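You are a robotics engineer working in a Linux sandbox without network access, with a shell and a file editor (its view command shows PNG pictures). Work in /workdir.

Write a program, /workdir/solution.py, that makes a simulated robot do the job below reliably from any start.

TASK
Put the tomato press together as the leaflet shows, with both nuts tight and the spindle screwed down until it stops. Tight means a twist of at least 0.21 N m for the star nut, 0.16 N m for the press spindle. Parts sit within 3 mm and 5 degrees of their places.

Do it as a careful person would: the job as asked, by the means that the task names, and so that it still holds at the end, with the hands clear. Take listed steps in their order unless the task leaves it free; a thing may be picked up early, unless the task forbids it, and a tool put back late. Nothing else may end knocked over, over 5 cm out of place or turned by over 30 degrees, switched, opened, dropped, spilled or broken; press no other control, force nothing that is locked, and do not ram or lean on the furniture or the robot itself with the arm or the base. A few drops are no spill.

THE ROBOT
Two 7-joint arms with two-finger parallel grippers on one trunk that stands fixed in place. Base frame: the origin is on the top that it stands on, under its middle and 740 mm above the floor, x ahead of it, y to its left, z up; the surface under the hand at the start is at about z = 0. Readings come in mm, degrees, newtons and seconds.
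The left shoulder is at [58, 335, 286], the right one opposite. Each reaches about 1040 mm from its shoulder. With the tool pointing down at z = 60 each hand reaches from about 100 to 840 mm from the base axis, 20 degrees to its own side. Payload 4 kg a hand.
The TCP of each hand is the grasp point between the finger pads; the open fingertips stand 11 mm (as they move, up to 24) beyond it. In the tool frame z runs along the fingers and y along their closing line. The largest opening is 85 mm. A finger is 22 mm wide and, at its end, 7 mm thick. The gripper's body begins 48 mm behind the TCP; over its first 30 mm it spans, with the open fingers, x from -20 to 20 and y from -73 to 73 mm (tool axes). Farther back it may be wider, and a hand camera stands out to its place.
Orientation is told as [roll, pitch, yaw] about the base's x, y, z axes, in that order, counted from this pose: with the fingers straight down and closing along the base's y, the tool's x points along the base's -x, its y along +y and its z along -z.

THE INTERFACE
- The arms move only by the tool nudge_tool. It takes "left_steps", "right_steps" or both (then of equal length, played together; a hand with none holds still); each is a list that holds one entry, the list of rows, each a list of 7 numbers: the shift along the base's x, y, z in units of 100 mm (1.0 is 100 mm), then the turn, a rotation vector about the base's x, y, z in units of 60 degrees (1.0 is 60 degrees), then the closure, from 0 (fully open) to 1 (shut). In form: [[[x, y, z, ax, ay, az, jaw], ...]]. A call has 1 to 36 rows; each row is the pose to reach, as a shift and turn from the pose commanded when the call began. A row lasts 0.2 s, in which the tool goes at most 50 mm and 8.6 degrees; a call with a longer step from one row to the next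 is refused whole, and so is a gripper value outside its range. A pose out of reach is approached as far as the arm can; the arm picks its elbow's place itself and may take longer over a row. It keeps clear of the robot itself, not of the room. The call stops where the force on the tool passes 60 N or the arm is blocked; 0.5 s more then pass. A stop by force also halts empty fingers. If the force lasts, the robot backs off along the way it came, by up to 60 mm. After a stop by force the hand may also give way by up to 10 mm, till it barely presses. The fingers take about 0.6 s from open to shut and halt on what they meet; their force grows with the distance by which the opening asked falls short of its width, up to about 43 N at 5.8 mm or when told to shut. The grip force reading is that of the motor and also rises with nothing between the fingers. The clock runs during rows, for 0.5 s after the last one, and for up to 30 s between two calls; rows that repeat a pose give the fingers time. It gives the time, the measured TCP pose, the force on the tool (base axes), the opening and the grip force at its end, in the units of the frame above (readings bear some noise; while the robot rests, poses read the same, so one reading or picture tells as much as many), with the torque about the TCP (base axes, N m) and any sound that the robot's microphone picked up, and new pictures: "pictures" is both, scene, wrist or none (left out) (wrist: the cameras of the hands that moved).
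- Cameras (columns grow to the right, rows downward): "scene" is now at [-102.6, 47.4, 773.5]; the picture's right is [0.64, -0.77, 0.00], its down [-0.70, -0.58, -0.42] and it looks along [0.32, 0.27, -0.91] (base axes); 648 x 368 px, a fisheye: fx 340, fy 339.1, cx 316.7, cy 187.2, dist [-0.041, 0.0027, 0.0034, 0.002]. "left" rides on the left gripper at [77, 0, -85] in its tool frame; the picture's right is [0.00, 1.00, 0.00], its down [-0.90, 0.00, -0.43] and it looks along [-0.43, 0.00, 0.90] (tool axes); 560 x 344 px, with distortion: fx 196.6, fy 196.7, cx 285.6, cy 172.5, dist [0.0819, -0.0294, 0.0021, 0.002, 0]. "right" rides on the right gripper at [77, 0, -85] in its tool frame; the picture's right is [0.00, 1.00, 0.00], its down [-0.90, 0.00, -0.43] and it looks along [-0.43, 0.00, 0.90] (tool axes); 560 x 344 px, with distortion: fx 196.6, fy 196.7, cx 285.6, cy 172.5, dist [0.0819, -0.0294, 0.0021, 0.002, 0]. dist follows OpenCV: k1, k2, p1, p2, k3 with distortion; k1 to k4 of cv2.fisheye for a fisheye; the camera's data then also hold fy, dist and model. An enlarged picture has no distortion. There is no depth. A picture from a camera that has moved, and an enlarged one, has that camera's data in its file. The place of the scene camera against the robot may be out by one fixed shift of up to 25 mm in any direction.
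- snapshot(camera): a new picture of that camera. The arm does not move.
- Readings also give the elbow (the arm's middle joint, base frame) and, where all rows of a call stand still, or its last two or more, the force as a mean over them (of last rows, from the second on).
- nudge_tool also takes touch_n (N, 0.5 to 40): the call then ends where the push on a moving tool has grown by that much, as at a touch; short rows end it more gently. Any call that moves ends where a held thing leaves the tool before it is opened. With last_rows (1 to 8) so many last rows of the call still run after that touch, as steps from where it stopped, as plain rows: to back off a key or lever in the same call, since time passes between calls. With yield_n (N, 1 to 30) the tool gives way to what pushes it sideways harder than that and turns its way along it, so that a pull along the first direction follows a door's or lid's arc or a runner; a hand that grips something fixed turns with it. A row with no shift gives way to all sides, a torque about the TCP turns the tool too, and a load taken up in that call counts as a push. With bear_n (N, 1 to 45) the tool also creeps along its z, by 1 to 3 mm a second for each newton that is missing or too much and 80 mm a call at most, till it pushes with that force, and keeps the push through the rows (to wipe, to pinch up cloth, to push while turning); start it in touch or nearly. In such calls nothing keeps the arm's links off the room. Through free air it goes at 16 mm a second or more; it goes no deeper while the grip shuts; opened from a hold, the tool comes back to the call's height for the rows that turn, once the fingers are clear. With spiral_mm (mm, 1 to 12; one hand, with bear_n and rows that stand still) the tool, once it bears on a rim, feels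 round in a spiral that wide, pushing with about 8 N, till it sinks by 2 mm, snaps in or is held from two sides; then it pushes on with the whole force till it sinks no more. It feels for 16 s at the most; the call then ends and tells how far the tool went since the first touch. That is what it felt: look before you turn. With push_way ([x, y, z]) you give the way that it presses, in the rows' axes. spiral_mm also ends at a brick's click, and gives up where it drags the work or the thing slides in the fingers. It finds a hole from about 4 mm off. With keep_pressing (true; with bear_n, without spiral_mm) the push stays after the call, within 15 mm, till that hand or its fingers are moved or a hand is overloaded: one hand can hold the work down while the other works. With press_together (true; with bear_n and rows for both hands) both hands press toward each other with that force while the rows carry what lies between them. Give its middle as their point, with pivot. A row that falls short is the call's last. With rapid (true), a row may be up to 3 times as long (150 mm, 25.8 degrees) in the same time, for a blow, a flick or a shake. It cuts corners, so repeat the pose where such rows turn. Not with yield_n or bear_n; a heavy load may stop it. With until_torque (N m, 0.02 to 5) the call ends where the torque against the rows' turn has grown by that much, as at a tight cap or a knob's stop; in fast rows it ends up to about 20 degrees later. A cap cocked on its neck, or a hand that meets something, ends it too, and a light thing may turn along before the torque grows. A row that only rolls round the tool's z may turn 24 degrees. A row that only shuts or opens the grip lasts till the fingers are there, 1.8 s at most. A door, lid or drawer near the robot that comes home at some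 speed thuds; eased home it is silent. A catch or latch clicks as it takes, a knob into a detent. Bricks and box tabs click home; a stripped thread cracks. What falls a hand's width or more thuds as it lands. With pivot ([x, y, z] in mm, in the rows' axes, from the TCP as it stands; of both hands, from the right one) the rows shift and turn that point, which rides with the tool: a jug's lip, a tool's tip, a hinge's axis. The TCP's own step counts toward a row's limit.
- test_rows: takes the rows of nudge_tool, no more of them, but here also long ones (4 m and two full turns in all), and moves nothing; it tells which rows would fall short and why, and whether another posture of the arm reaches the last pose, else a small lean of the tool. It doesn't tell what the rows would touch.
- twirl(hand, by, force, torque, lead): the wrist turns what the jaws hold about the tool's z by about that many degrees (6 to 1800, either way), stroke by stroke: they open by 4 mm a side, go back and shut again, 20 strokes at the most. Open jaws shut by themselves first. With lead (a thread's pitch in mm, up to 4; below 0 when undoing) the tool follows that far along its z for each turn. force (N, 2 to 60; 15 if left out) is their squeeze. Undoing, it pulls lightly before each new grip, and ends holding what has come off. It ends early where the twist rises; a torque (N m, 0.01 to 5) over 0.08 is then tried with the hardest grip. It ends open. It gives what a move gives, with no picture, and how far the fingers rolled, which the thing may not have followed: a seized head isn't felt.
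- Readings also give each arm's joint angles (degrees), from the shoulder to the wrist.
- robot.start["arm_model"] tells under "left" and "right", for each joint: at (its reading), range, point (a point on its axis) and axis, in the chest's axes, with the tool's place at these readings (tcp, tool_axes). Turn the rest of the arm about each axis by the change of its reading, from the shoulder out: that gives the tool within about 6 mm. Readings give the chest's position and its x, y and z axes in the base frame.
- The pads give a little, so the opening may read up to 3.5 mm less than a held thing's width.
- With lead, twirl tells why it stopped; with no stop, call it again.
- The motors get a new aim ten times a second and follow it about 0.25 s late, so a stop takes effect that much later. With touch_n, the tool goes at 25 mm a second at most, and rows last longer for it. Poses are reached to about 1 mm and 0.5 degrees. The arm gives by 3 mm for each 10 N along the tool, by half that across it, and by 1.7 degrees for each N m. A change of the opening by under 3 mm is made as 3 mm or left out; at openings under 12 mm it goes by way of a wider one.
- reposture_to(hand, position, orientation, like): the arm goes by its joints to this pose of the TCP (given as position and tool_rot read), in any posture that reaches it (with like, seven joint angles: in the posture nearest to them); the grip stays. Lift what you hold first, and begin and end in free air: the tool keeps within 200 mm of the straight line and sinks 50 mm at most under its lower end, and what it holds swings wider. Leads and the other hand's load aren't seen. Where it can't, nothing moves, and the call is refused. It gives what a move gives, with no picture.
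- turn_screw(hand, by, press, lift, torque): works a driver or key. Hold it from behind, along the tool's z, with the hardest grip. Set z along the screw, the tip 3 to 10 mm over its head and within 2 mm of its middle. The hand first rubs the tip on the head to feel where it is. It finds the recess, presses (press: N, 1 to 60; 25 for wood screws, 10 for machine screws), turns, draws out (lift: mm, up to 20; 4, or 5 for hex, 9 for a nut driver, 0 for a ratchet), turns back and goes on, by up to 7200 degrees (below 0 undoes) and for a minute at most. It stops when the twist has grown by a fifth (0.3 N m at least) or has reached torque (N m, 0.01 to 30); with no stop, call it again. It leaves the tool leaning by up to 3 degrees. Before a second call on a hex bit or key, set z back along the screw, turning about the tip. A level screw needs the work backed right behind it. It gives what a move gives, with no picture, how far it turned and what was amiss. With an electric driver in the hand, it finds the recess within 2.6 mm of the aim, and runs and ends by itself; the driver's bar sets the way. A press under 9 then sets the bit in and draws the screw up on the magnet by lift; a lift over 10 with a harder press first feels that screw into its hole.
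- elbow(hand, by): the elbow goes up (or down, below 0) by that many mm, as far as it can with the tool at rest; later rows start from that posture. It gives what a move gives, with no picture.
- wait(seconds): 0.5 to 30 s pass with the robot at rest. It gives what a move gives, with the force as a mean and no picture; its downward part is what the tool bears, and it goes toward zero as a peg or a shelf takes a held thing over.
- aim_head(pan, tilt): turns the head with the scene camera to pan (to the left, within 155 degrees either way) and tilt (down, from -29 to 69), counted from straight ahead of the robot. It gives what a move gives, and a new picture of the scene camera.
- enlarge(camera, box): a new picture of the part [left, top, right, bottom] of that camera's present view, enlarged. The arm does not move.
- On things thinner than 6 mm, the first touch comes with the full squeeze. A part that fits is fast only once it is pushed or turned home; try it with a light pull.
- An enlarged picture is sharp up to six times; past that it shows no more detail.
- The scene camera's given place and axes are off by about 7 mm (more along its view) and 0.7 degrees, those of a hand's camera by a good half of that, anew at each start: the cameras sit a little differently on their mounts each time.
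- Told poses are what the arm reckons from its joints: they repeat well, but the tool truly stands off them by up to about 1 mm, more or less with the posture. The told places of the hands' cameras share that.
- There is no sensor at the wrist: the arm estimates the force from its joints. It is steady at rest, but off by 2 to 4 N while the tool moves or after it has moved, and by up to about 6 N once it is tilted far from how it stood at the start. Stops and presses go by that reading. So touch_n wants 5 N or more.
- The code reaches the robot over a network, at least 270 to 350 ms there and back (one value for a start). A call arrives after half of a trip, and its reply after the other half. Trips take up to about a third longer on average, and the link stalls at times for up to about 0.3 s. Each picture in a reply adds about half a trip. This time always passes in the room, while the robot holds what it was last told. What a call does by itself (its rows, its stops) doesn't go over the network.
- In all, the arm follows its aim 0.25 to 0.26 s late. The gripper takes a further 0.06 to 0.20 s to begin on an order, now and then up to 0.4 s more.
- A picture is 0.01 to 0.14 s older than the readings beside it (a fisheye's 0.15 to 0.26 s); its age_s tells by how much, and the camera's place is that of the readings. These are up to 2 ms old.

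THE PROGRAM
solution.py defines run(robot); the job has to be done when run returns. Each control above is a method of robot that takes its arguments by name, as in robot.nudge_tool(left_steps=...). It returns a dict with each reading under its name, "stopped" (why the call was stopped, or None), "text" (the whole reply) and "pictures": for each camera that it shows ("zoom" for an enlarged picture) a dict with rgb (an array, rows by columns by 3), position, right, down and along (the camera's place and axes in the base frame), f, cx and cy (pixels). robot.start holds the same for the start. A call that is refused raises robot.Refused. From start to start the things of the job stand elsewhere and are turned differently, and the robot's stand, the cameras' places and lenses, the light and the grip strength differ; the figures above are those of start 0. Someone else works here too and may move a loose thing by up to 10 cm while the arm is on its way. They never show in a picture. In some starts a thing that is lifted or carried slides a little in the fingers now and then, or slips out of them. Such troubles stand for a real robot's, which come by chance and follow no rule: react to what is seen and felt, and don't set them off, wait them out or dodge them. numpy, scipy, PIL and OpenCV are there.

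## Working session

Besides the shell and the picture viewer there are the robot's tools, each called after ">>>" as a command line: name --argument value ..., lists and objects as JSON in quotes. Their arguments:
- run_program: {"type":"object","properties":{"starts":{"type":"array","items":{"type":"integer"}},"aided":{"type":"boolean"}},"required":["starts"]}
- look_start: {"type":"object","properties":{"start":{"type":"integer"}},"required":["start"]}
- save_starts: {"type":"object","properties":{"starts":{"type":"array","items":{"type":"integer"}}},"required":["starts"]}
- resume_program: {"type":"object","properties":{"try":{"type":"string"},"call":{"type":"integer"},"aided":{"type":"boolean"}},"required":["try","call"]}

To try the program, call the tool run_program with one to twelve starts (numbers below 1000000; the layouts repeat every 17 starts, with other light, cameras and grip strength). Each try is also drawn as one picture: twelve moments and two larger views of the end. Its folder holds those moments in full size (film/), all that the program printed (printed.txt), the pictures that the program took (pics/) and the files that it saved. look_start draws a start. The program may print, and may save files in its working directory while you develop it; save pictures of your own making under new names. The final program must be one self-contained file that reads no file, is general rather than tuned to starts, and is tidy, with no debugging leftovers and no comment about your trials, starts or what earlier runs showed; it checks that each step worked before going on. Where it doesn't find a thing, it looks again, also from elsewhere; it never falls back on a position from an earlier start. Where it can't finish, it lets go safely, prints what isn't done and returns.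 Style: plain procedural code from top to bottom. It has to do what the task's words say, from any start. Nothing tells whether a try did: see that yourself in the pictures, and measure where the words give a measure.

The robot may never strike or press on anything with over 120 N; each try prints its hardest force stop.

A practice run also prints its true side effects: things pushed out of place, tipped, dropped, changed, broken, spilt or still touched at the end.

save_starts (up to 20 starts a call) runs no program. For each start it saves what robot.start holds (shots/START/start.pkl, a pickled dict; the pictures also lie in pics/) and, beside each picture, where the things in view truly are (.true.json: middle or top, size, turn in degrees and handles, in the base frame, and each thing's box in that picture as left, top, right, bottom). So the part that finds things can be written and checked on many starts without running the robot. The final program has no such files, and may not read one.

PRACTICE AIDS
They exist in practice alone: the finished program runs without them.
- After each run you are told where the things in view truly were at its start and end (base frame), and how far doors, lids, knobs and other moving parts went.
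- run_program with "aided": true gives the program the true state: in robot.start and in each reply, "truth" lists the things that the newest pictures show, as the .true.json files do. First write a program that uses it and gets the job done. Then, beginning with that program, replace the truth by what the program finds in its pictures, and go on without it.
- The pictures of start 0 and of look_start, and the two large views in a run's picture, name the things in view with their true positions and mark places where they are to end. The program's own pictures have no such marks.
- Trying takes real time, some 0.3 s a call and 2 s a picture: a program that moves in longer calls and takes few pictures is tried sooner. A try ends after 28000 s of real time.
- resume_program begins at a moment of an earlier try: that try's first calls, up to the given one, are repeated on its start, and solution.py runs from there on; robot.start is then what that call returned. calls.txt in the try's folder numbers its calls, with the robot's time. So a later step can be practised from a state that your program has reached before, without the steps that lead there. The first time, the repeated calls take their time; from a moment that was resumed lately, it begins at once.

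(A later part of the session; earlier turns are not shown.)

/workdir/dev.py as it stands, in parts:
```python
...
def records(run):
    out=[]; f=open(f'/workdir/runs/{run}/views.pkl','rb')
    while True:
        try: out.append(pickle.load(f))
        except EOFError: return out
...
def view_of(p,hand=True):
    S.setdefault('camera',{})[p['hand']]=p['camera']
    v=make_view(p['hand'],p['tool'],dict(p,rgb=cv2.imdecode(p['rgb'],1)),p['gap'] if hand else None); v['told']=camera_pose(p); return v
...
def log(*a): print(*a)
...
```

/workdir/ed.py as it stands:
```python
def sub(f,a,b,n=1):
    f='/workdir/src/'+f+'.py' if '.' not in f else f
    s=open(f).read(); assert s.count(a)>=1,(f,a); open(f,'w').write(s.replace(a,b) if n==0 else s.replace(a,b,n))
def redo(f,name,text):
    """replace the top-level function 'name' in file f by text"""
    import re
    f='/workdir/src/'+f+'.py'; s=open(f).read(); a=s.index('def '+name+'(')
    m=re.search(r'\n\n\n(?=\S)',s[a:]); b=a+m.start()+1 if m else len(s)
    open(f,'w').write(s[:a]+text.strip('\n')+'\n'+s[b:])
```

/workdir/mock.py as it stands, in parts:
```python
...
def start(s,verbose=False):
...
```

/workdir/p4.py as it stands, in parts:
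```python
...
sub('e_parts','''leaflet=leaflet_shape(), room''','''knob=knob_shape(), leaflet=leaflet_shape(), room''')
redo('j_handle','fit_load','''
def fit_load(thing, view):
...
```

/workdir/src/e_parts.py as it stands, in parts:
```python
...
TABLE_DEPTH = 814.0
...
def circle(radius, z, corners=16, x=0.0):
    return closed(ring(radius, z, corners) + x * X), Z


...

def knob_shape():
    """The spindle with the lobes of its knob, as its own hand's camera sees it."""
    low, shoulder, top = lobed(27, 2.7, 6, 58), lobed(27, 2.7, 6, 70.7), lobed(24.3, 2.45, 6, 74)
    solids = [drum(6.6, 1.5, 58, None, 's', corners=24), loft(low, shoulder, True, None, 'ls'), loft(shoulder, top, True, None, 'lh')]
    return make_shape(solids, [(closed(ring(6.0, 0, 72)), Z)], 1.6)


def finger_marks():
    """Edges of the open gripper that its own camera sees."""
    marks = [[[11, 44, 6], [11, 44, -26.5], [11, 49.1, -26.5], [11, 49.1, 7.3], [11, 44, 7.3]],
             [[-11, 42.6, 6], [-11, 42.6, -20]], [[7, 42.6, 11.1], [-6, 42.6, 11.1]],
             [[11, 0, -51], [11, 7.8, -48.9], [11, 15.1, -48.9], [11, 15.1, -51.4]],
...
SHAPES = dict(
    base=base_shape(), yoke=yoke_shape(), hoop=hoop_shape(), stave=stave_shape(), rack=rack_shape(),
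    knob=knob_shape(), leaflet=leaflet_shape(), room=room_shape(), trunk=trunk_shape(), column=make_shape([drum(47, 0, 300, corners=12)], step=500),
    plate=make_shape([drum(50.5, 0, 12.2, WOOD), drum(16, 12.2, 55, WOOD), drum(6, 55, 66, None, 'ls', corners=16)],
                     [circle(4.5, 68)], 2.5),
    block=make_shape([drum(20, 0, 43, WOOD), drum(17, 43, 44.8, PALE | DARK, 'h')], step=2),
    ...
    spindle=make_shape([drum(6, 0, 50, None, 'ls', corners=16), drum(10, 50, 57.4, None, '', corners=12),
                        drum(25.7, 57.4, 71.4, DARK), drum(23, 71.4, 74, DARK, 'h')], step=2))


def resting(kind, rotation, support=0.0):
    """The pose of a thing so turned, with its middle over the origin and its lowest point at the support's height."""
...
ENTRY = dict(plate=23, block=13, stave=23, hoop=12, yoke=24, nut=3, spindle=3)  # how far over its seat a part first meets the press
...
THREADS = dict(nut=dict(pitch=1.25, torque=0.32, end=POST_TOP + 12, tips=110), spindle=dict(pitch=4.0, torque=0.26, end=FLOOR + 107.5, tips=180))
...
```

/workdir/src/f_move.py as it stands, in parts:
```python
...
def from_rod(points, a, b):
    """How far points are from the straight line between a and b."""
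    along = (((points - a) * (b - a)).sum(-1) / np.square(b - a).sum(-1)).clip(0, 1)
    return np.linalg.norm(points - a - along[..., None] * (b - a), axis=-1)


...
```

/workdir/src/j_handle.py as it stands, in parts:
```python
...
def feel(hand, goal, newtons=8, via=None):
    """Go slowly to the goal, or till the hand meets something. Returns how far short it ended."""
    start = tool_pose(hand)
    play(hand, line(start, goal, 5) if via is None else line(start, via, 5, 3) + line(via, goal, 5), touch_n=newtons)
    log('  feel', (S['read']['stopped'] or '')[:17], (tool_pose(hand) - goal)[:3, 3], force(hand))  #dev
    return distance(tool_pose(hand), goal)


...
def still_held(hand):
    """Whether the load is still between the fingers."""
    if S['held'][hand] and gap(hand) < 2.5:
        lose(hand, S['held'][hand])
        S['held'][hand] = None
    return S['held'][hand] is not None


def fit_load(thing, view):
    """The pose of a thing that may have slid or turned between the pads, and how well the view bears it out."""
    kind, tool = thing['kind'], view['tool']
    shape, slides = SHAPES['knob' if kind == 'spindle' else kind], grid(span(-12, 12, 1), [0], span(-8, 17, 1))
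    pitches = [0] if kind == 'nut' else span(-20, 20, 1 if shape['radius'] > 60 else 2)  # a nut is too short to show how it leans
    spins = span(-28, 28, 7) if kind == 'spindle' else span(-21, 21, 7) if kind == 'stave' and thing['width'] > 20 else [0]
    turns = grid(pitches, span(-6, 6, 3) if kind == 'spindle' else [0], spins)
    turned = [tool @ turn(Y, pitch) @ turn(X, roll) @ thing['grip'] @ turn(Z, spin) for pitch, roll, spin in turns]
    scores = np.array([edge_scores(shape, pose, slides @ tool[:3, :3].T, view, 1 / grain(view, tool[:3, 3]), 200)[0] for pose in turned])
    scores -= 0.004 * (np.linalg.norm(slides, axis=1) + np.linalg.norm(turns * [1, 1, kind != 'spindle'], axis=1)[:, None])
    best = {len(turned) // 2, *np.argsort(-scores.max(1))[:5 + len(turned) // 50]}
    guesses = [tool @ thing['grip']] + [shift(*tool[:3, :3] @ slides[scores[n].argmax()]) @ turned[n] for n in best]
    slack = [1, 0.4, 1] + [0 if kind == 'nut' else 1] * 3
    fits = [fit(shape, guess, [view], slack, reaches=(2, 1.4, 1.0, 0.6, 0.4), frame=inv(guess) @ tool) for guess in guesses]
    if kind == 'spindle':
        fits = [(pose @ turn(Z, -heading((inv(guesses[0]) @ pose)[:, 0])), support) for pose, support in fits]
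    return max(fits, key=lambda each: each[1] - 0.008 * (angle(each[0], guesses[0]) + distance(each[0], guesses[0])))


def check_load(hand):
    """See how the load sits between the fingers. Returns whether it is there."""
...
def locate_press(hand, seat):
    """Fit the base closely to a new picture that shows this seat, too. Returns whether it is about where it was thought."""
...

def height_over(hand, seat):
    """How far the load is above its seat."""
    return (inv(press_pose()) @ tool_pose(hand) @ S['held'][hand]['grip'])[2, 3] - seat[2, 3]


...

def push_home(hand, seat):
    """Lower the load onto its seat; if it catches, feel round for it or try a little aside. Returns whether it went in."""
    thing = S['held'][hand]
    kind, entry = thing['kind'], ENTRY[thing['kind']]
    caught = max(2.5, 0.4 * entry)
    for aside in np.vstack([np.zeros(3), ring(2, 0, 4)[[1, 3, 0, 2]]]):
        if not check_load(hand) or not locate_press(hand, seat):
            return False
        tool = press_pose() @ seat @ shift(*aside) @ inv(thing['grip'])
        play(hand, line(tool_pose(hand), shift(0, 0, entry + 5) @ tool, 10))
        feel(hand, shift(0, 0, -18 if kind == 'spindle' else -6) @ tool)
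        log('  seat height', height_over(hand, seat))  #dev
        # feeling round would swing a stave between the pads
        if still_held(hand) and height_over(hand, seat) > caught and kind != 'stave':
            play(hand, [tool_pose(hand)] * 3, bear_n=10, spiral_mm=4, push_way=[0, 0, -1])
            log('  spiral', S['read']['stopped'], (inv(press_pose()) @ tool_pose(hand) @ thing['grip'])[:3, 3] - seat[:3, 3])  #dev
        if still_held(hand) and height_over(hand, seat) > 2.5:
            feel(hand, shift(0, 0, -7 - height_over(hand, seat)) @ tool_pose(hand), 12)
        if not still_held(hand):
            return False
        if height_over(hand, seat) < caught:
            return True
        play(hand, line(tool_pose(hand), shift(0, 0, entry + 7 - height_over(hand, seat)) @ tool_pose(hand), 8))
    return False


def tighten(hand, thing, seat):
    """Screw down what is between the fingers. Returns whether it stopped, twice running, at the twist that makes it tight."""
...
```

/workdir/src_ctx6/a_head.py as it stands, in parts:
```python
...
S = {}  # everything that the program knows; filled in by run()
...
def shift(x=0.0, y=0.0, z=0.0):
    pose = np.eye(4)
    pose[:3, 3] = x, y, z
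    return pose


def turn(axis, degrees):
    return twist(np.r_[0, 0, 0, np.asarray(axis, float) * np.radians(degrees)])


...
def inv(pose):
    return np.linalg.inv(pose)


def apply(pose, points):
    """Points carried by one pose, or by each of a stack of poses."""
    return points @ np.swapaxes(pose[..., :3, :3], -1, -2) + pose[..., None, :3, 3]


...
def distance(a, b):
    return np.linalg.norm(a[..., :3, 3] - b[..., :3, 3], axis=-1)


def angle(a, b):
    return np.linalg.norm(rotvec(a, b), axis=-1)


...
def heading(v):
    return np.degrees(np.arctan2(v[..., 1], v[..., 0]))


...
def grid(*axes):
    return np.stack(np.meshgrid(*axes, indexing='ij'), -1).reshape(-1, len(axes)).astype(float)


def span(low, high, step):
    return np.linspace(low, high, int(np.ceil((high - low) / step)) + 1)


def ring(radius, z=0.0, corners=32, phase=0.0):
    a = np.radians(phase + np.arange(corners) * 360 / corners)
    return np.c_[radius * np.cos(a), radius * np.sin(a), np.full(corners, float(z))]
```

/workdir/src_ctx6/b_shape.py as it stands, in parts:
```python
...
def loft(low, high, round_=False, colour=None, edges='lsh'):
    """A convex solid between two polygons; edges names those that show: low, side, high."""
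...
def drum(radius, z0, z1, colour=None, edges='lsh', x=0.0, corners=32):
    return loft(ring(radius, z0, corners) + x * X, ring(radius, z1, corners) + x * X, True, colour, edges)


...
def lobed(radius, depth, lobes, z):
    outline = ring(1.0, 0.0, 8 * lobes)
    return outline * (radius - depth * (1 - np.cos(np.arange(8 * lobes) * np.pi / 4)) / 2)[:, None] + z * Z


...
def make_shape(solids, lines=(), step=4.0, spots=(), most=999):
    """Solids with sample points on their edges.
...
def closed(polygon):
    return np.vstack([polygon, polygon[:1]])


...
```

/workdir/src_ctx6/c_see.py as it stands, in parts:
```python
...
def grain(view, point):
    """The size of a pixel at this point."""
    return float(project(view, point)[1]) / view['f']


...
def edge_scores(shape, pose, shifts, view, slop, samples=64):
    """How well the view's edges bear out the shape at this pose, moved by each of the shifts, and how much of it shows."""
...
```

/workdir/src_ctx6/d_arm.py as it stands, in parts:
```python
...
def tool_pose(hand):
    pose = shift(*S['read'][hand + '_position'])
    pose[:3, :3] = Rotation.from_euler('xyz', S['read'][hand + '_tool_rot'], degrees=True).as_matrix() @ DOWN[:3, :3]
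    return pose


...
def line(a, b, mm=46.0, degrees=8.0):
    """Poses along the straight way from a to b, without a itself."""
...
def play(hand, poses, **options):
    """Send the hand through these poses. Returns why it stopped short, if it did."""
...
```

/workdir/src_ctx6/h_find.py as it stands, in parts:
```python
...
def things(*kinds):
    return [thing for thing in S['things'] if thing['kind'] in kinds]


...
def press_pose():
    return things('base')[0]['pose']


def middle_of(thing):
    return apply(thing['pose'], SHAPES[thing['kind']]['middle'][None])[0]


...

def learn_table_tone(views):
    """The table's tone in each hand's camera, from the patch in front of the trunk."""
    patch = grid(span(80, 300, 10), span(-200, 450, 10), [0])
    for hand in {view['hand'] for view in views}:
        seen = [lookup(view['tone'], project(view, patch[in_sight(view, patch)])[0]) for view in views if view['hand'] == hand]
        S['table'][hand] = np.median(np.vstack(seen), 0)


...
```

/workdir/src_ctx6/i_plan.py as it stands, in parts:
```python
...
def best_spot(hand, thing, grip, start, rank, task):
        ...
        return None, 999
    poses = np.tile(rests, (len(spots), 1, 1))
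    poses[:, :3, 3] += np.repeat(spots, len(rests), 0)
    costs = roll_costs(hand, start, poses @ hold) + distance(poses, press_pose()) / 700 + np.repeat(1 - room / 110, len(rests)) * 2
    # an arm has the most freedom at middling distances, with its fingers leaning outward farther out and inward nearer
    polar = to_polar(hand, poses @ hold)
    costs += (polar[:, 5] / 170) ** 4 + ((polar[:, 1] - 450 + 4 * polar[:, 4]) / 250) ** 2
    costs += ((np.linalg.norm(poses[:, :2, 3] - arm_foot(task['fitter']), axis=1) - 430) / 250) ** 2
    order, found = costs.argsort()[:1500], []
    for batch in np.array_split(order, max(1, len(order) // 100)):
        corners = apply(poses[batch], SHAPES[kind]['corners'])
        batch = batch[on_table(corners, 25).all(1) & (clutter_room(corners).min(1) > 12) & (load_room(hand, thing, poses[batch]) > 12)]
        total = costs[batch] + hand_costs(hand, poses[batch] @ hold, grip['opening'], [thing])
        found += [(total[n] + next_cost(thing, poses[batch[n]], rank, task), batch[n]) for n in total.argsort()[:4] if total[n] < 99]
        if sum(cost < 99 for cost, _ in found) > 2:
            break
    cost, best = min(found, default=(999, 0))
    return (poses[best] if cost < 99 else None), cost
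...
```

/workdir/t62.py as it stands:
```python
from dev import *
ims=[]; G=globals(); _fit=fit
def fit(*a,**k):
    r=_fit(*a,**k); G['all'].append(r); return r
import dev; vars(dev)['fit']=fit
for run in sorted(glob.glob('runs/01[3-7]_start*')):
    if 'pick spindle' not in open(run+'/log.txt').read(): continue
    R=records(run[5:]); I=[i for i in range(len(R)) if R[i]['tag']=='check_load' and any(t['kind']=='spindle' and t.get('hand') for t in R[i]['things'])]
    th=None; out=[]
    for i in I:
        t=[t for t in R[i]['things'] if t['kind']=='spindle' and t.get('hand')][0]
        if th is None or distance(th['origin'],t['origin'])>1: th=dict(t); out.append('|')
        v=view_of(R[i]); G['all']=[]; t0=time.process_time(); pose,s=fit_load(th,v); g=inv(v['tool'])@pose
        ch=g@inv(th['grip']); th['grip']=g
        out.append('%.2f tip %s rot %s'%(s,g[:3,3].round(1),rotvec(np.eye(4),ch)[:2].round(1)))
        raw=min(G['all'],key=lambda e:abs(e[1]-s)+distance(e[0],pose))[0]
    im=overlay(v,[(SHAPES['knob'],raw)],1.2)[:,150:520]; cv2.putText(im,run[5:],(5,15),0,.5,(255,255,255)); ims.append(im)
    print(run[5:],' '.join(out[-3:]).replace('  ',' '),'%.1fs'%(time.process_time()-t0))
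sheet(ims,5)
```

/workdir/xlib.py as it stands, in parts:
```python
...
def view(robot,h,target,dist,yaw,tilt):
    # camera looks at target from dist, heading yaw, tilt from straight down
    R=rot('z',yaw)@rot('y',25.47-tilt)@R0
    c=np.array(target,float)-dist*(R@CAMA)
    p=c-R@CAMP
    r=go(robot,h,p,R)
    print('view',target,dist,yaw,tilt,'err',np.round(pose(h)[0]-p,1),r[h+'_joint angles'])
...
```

View /workdir/pics/a.png

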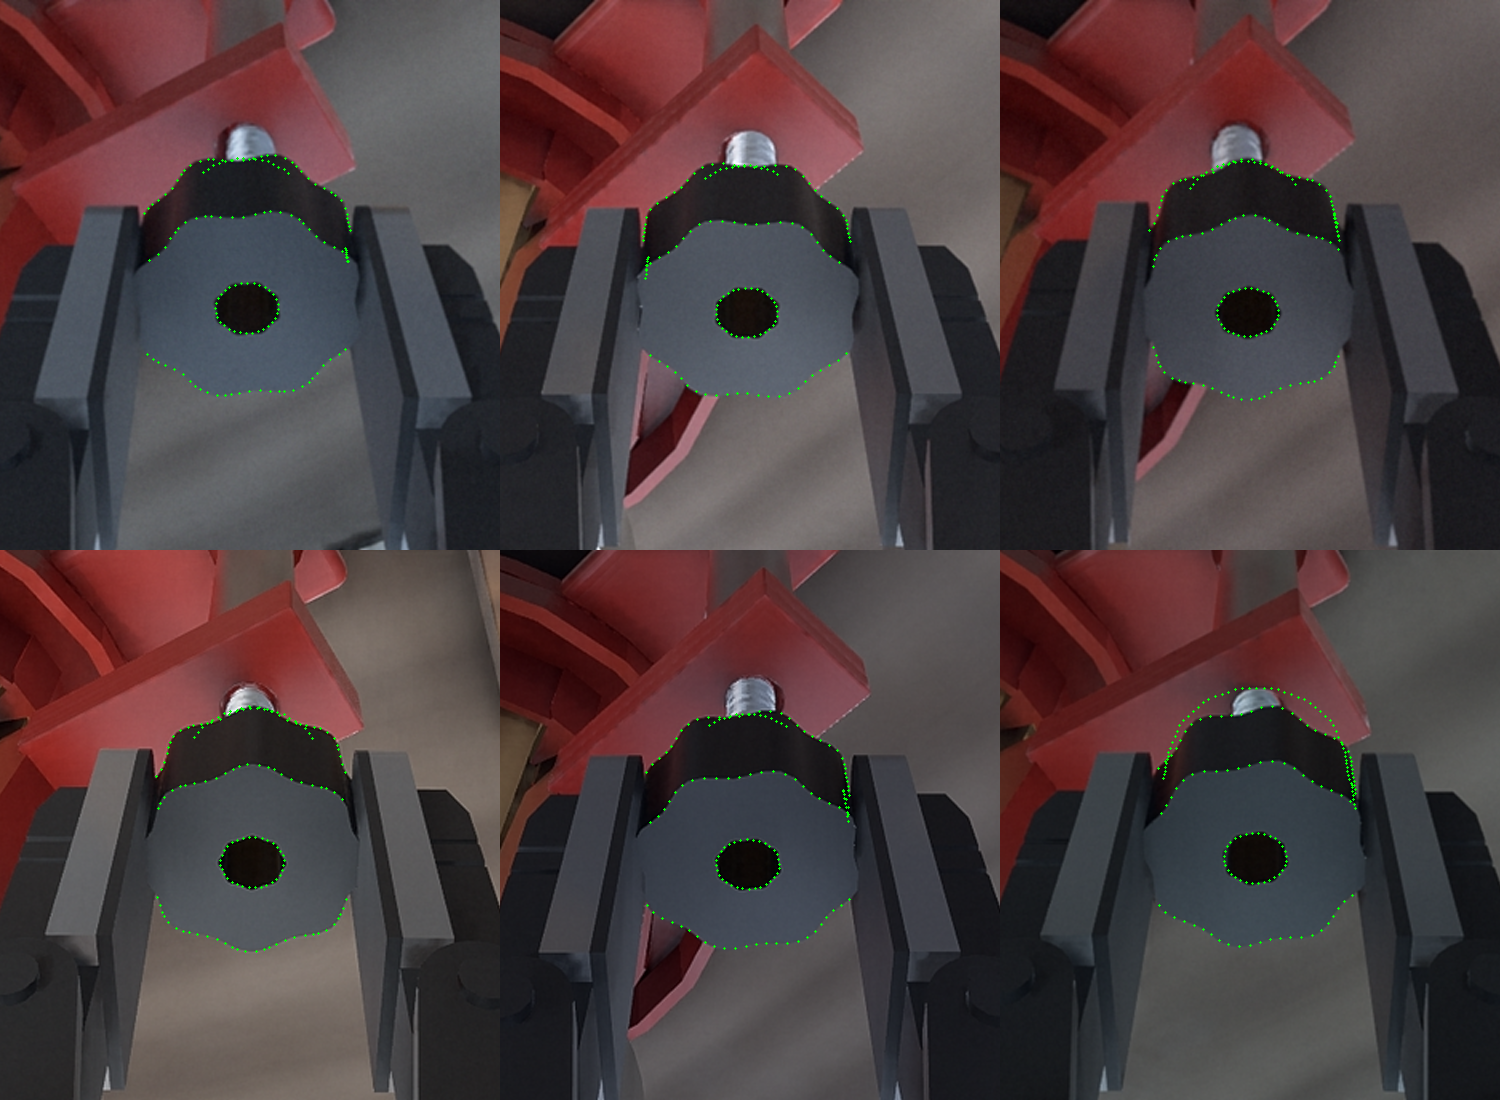

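```bash
cd /workdir; cat > p5.py <<'EOF'
from ed import *
redo('e_parts','knob_shape','''
def knob_shape():
    low, shoulder, top = lobed(27, 2.7, 6, 58), lobed(27, 2.7, 6, 70.7), lobed(24.3, 2.45, 6, 74)
    solids = [drum(6.6, 1.5, 58, None, 's', corners=24), loft(low, shoulder, True, None, 'ls'), loft(shoulder, top, True, None, 'lh')]
    return make_shape(solids, [(closed(ring(6.0, 0, 72)), Z)], 1.6)


def star_shape():
    solids = [drum(8.5, 0, 8, None, 'ls', corners=16), drum(13.5, 8.2, 22, None, ''), loft(lobed(15, 1.4, 8, 8.2), lobed(15, 1.4, 8, 22), True)]
    return make_shape(solids, [circle(4, 22)], 1.0)
''')
sub('e_parts','''knob=knob_shape(), leaflet''','''leaflet''')
sub('e_parts','''step=2))

''','''step=2))
LOBED = dict(spindle=knob_shape(), nut=star_shape())  # with their lobes, which tell when they are held close to the camera

''')
redo('j_handle','fit_load','''
def fit_load(thing, view):
    """The pose of a thing that may have slid or turned between the pads, and how well the view bears it out."""
    kind, tool = thing['kind'], view['tool']
    shape, slides = LOBED.get(kind, SHAPES[kind]), grid(span(-12, 12, 1), [0], span(-8, 17, 1))
    pitches = dict(nut=[0], spindle=span(-18, 18, 3)).get(kind, span(-20, 20, 1 if shape['radius'] > 60 else 2))
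    spins = dict(nut=span(-21, 21, 3), spindle=span(-28, 28, 7)).get(kind, span(-21, 21, 7) if kind == 'stave' and thing['width'] > 20 else [0])
    turns = grid(pitches, span(-6, 6, 3) if kind == 'spindle' else [0], spins)
    turned = [tool @ turn(Y, pitch) @ turn(X, roll) @ thing['grip'] @ turn(Z, spin) for pitch, roll, spin in turns]
    scores = np.array([edge_scores(shape, pose, slides @ tool[:3, :3].T, view, 1 / grain(view, tool[:3, 3]), 200)[0] for pose in turned])
    scores -= 0.004 * (np.linalg.norm(slides, axis=1) + np.linalg.norm(turns * [1, 1, kind not in LOBED], axis=1)[:, None])
    best = {len(turned) // 2, *np.argsort(-scores.max(1))[:5 + len(turned) // 50]}
    guesses = [tool @ thing['grip']] + [shift(*tool[:3, :3] @ slides[scores[n].argmax()]) @ turned[n] for n in best]
    slack = [1, 0.4, 1] + [0 if kind == 'nut' else 1] * 3  # a nut is too short to show how it leans
    fits = [fit(shape, guess, [view], slack, reaches=(2, 1.4, 1.0, 0.6, 0.4), frame=inv(guess) @ tool) for guess in guesses]
    if kind in LOBED:
        fits = [(pose @ turn(Z, -heading((inv(guesses[0]) @ pose)[:, 0])), support) for pose, support in fits]
    return max(fits, key=lambda each: each[1] - 0.008 * (angle(each[0], guesses[0]) + distance(each[0], guesses[0])))
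''')
redo('j_handle','height_over','''
def off_seat(hand, seat):
    """How far the load is beside its seat, and how far above it."""
    x, y, z = (inv(press_pose()) @ tool_pose(hand) @ S['held'][hand]['grip'])[:3, 3] - seat[:3, 3]
    return np.hypot(x, y), z
''')
redo('j_handle','push_home','''
def push_home(hand, seat):
    """Lower the load onto its seat; if it catches, feel round for it or try a little aside. Returns whether it went in."""
    thing = S['held'][hand]
    kind, entry = thing['kind'], ENTRY[thing['kind']]
    caught = max(2.5, 0.4 * entry)
    for aside in np.vstack([np.zeros(3), ring(2, 0, 4)[[1, 3, 0, 2]]]):
        if not check_load(hand) or not locate_press(hand, seat):
            return False
        tool = press_pose() @ seat @ shift(*aside) @ inv(thing['grip'])
        play(hand, line(tool_pose(hand), shift(0, 0, entry + 5) @ tool, 10))
        feel(hand, shift(0, 0, -12 if kind in THREADS else -6) @ tool)
        log('  seat height', np.array(off_seat(hand, seat)))  #dev
        # feeling round would swing a stave between the pads
        if still_held(hand) and off_seat(hand, seat)[1] > caught and kind != 'stave':
            play(hand, [tool_pose(hand)] * 3, bear_n=10, spiral_mm=4, push_way=[0, 0, -1])
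            log('  spiral', S['read']['stopped'], (inv(press_pose()) @ tool_pose(hand) @ thing['grip'])[:3, 3] - seat[:3, 3])  #dev
        if still_held(hand) and off_seat(hand, seat)[1] > 2.5:
            feel(hand, shift(0, 0, -7 - off_seat(hand, seat)[1]) @ tool_pose(hand), 12)
        if not still_held(hand):
            return False
        beside, above = off_seat(hand, seat)
        if beside < 7 and -8 < above < caught:
            return True
        play(hand, line(tool_pose(hand), shift(0, 0, entry + 7 - above) @ tool_pose(hand), 8))
    return False
''')
# set-down spots: well inside the table, and not by way of the press
sub('i_plan','''    order, found = costs.argsort()[:1500], []
''','''    costs += 1.5 * np.maximum(0, (220 - from_edges(poses[:, :3, 3])) / 100) ** 2
    costs += 1.5 * (from_rod(press_pose()[:3, 3], start[:3, 3] * [1, 1, 0], poses[:, :3, 3] * [1, 1, 0]) < 120)
    order, found = costs.argsort()[:1500], []
''')
sub('h_find','''def learn_table_tone(''','''def from_edges(points):
    """How far points are from the table's long edges, over which a thing could fall."""
    return TABLE_DEPTH / 2 - np.abs(apply(inv(things('room')[0]['pose']), points)[..., 0] - TABLE_DEPTH / 2)


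def learn_table_tone(''')
EOF
python3 p5.py; grep -n "height_over" src/*.py; sed -i "s/raw=min.*/raw=pose/; s/SHAPES\['knob'\]/LOBED['spindle']/" t62.py; python3 t62.py; cat > t64.py <<'EOF'
from dev import *
for run in sorted(glob.glob('runs/01[5-7]_start*')):
    if 'pick nut' not in open(run+'/log.txt').read(): continue
    R=records(run[5:]); I=[i for i in range(len(R)) if R[i]['tag']=='check_load' and any(t['kind']=='nut' and t.get('hand') for t in R[i]['things'])]
    th=None; out=[]
    for i in I:
        t=[t for t in R[i]['things'] if t['kind']=='nut' and t.get('hand')][0]
        if th is None or distance(th['origin'],t['origin'])>1: th=dict(t); g0=th['grip']; out.append('|')
        v=view_of(R[i]); pose,s=fit_load(th,v); g=inv(v['tool'])@pose; th['grip']=g
        tr=[np.array(x['centre'])-middle_of(dict(th,pose=pose)) for x in R[i]['truth'] if x['name']=='star nut']; tr=[x for x in tr if np.linalg.norm(x)<8]
        out.append('%.2f %s%s'%(s,(g-g0)[:3,3].round(1),'T%s'%tr[0].round(1) if tr else ''))
    print(run[5:],' '.join(' '.join(out).split()))
EOF
python3 t64.py
```

```text
013_start18 | 0.93 tip [-0.3 -0.1 77.7] rot [0.1 0.3] 0.94 tip [-0.6 -0.9 78. ] rot [ 0.6 -0.1] 2.2s
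013_start20 | 0.94 tip [ 1.1 -3.5 77.2] rot [3.1 0.6] 0.94 tip [ 1. -3.6 77.3] rot [ 0.1 -0. ] 2.4s
013_start23 | 0.92 tip [-65.7  0.4 14.1] rot [0. 0.6] 0.93 tip [-66.1  0.2 14.5] rot [-0. -0.] 2.3s
013_start24 | 0.94 tip [ 0.6 0.3 76.8] rot [-0.3 0.3] 0.94 tip [ 0.6 0.4 77. ] rot [-0.1 0.1] 2.3s
013_start29 | 0.92 tip [ 0.3 1.2 76.5] rot [-1.  0.3] 0.93 tip [ 0.3 1.1 76.5] rot [ 0.1 -0. ] 3.0s
013_start30 | 0.74 tip [ 1.9 4.7 76.3] rot [-4.  1.4] 0.94 tip [ 1.5 5.4 76.8] rot [-0.9 0.2] 2.8s
013_start32 | 0.89 tip [ 3.7 -0. 72. ] rot [0.2 1. ] 0.94 tip [ 3.7 -0.1 72.2] rot [0. 0.1] 2.5s
015_start15 | 0.91 tip [ 2.9 -0.9 72.4] rot [0.9 0.4] 0.91 tip [ 3. -0.2 72.4] rot [-0.6 0. ] 2.6s
015_start3 | 0.91 tip [-0.  0.1 77.2] rot [-0.1 0.6] 0.91 tip [-0.1 0.1 77.3] rot [-0. -0.] 2.6s
015_start6 | 0.88 tip [-0.5 1.9 75.9] rot [-1.8 0.1] 0.90 tip [-0.4 2.1 75.8] rot [-0.2 0.1] 2.6s
017_start34 | 0.93 tip [ 0.6 -1.4 76. ] rot [1.3 0.5] 0.96 tip [ 0.5 -1.4 76.1] rot [ 0. -0.] 2.8s
017_start36 | 0.92 tip [-0.3 -0.4 77.2] rot [0.4 0.1] 0.94 tip [-0.3 -0.4 77.2] rot [ 0. -0.] 2.3s
017_start42 | 0.85 tip [ 0.5 3.9 76.4] rot [-3.4 -0.2] 0.89 tip [ 0.4 3.7 76.5] rot [ 0.1 -0.1] 2.5s
017_start44 | 0.93 tip [-3.1 1. 79.8] rot [-0.7 -0.4] 0.95 tip [-3.2 0.8 80.1] rot [0.2 0.1] 2.4s
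017_start48 | 0.89 tip [ 0.7 -1.9 81.4] rot [ 1.8 -0.3] 0.94 tip [ 1. -2.7 81.3] rot [0.6 0.2] 2.6s
017_start50 | 0.90 tip [-0. -1.6 78.6] rot [ 1.7 -0.2] 0.94 tip [ 0. -1.6 78.5] rot [ 0.1 -0.1] 2.4s
015_start15 | 0.93 [-0.8 0. 0.4]T[-0. -0.8 0.5] 0.99 [-0.5 0. -0.1]T[-0.5 -0.1 0.6] | 0.99 [ 0.2 -0.1 0.1] 0.97 [ 0.2 -0. 0.2] | 0.98 [-0.3 -0. -0.1]T[-0.6 0.2 0. ] 0.96 [-0.4 -0.1 -0. ]T[-0.4 0.1 0.4]
015_start3 | 0.99 [-0.1 -0.1 0.3]T[0.8 0.3 1. ] 0.99 [-0.2 -0.1 0.2]T[ 0.7 -0.6 0.4] | 0.83 [-1. 0. 1.3] 0.84 [-1.8 0. 2.3] | 0.93 [ 0.3 -0. -1.1] 0.94 [ 0.2 -0.2 -1. ] | 0.96 [-0.1 -0.1 0.1] 0.96 [-0.1 -0. 0.1]
015_start6 | 0.96 [ 0.8 0.1 -0.5]T[-0.5 -0.6 -0.9] 0.91 [ 0.7 0.1 -0.3]T[ 0.3 -0.6 -0.2] | 0.96 [-0.2 -0. -0.3] 0.95 [-0.1 -0.1 -0.3]
016_start1 | 0.99 [-0.8 -0. 0.6]T[ 0. -0.1 -0.1] 0.97 [-0.6 0. 0.3]T[-0.8 -0. 0.3] | 0.97 [-0.1 -0. 0. ]T[-0.3 0.1 0.1] 0.98 [-0.1 -0. 0. ]T[-0. 0.5 0.5]
016_start12 | 0.97 [ 0.2 0. -0.5] 0.97 [ 0.2 0.1 -0.6]
016_start14 | 0.95 [-0.2 0. -0.1]T[ 0.1 -0.7 -0.2] 0.98 [-0.2 0. -0. ]T[-0.5 0.4 0.6]
016_start6 | 0.97 [-0. 0.1 -0.2]T[-0.3 -0.3 0.1] 0.93 [ 0. -0. -0.2]T[-0.5 0.4 0.3] | 0.94 [-0.3 -0.1 -0.4] 0.94 [-0.3 -0.1 -0.5]
016_start9 | 0.92 [-0.1 -0. 1.3]T[ 0.7 -0.2 -0.2] 0.91 [-0.2 -0.1 1.4]T[ 0.1 -1.1 -0.1]
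017_start34 | 0.96 [-0.3 0. -1.5] 0.99 [-0.4 -0. -1.4] | 0.99 [ 1. 0.1 -0.8]T[ 1.5 -0.4 -1.1] 0.99 [ 0.9 0.1 -0.7]T[ 1.2 -0.2 -2.2]
017_start36 | 0.95 [ 0.1 0. -0.1] 0.95 [ 0.2 -0. -0.1] | 0.94 [-0.1 0. -0.2]T[ 0. -0.5 -0.6] 0.95 [-0.1 -0. -0.3]T[-0.1 0.4 0.2]
017_start42 | 0.97 [ 2. -0.1 -1. ]T[ 0.8 0.1 -0.1] 0.98 [ 2. -0.1 -1. ]T[ 1.1 0.1 -0.2] | 0.98 [ 0.3 -0.1 -0.4] 0.97 [ 0.4 -0. -0.5] | 0.94 [ 0. -0.1 -0. ] 0.94 [-0. -0.1 -0. ]
017_start44 | 0.97 [-1.1 0.2 -0.1] 0.97 [-1.1 0.3 -0.1] | 0.97 [-0. 0.2 -0.6]T[ 0.3 -0.6 -0. ] 0.97 [-0.2 0.3 -0.4]T[-0.1 -0.8 -0.2]
017_start48 | 0.98 [-0.1 0. 0.3] 0.99 [-0.1 0.1 0.4] | 0.95 [ 1.1 0.1 -0.4] 0.95 [ 1. 0. -0.2] | 0.95 [ 1. -0. -0.4]T[-0.2 0.2 -0.2] 0.98 [ 0.8 -0. -0.3]T[-0.4 -0.2 -0.1]
017_start50 | 0.96 [-1. 0.3 -1.9]T[1.5 0.4 1.9] 0.95 [-0.9 0.2 -4.2]T[1.2 0.7 1.7] | 0.93 [ 0.9 -0. -0.6] 0.94 [ 0.6 -0. -0.2] | 0.96 [0.4 0.3 0.5] 0.96 [-0.2 0.3 1.2] | 0.96 [-0. 0.1 -0.1] 0.96 [-0. 0.2 -0.1]
```

```bash
cd /workdir && ls && wc -l src/*.py
```

```text
all.sh
basepar.pkl
build.py
dev.py
devrun.py
e1.py
e2.py
e3.py
e4.py
e5.py
e6.py
e7.py
e8.py
ed.py
fingpar.pkl
fix008L.npy
fix008R.npy
lg.sh
loads.pkl
lst.py
mock.py
mont.py
p1.py
p2.py
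p3.py
p4.py
p5.py
pics
rep.py
runs
shots
sits.pkl
solution.py
src
src_ctx3
src_ctx4
src_ctx5
src_ctx6
start0
t1.py
t10.py
t11.py
t12.py
t13.py
t14.py
t15.py
t16.py
t17.py
t18.py
t19.py
t2.py
t20.py
t21.py
t22.py
t23.py
t24.py
t25.py
t26.py
t27.py
t28.py
t29.py
t3.py
t30.py
t31.py
t32.py
t33.py
t34.py
t35.py
t36.py
t37.py
t38.py
t39.py
t4.py
t40.py
t41.py
t42.py
t43.py
t44.py
t45.py
t46.py
t47.py
t48.py
t49.py
t5.py
t50.py
t51.py
t52.py
t53.py
t54.py
t55.py
t56.py
t57.py
t58.py
t59.py
t6.py
t60.py
t61.py
t62.py
t63.py
t64.py
t7.py
t8.py
t9.py
x1.py
x2.py
x3.py
x4.py
x5.py
xlib.py
    96 src/a_head.py
   155 src/b_shape.py
   194 src/c_see.py
   119 src/d_arm.py
   155 src/e_parts.py
   264 src/f_move.py
    47 src/g_look.py
   414 src/h_find.py
   314 src/i_plan.py
   343 src/j_handle.py
   204 src/k_job.py
  2305 total
```

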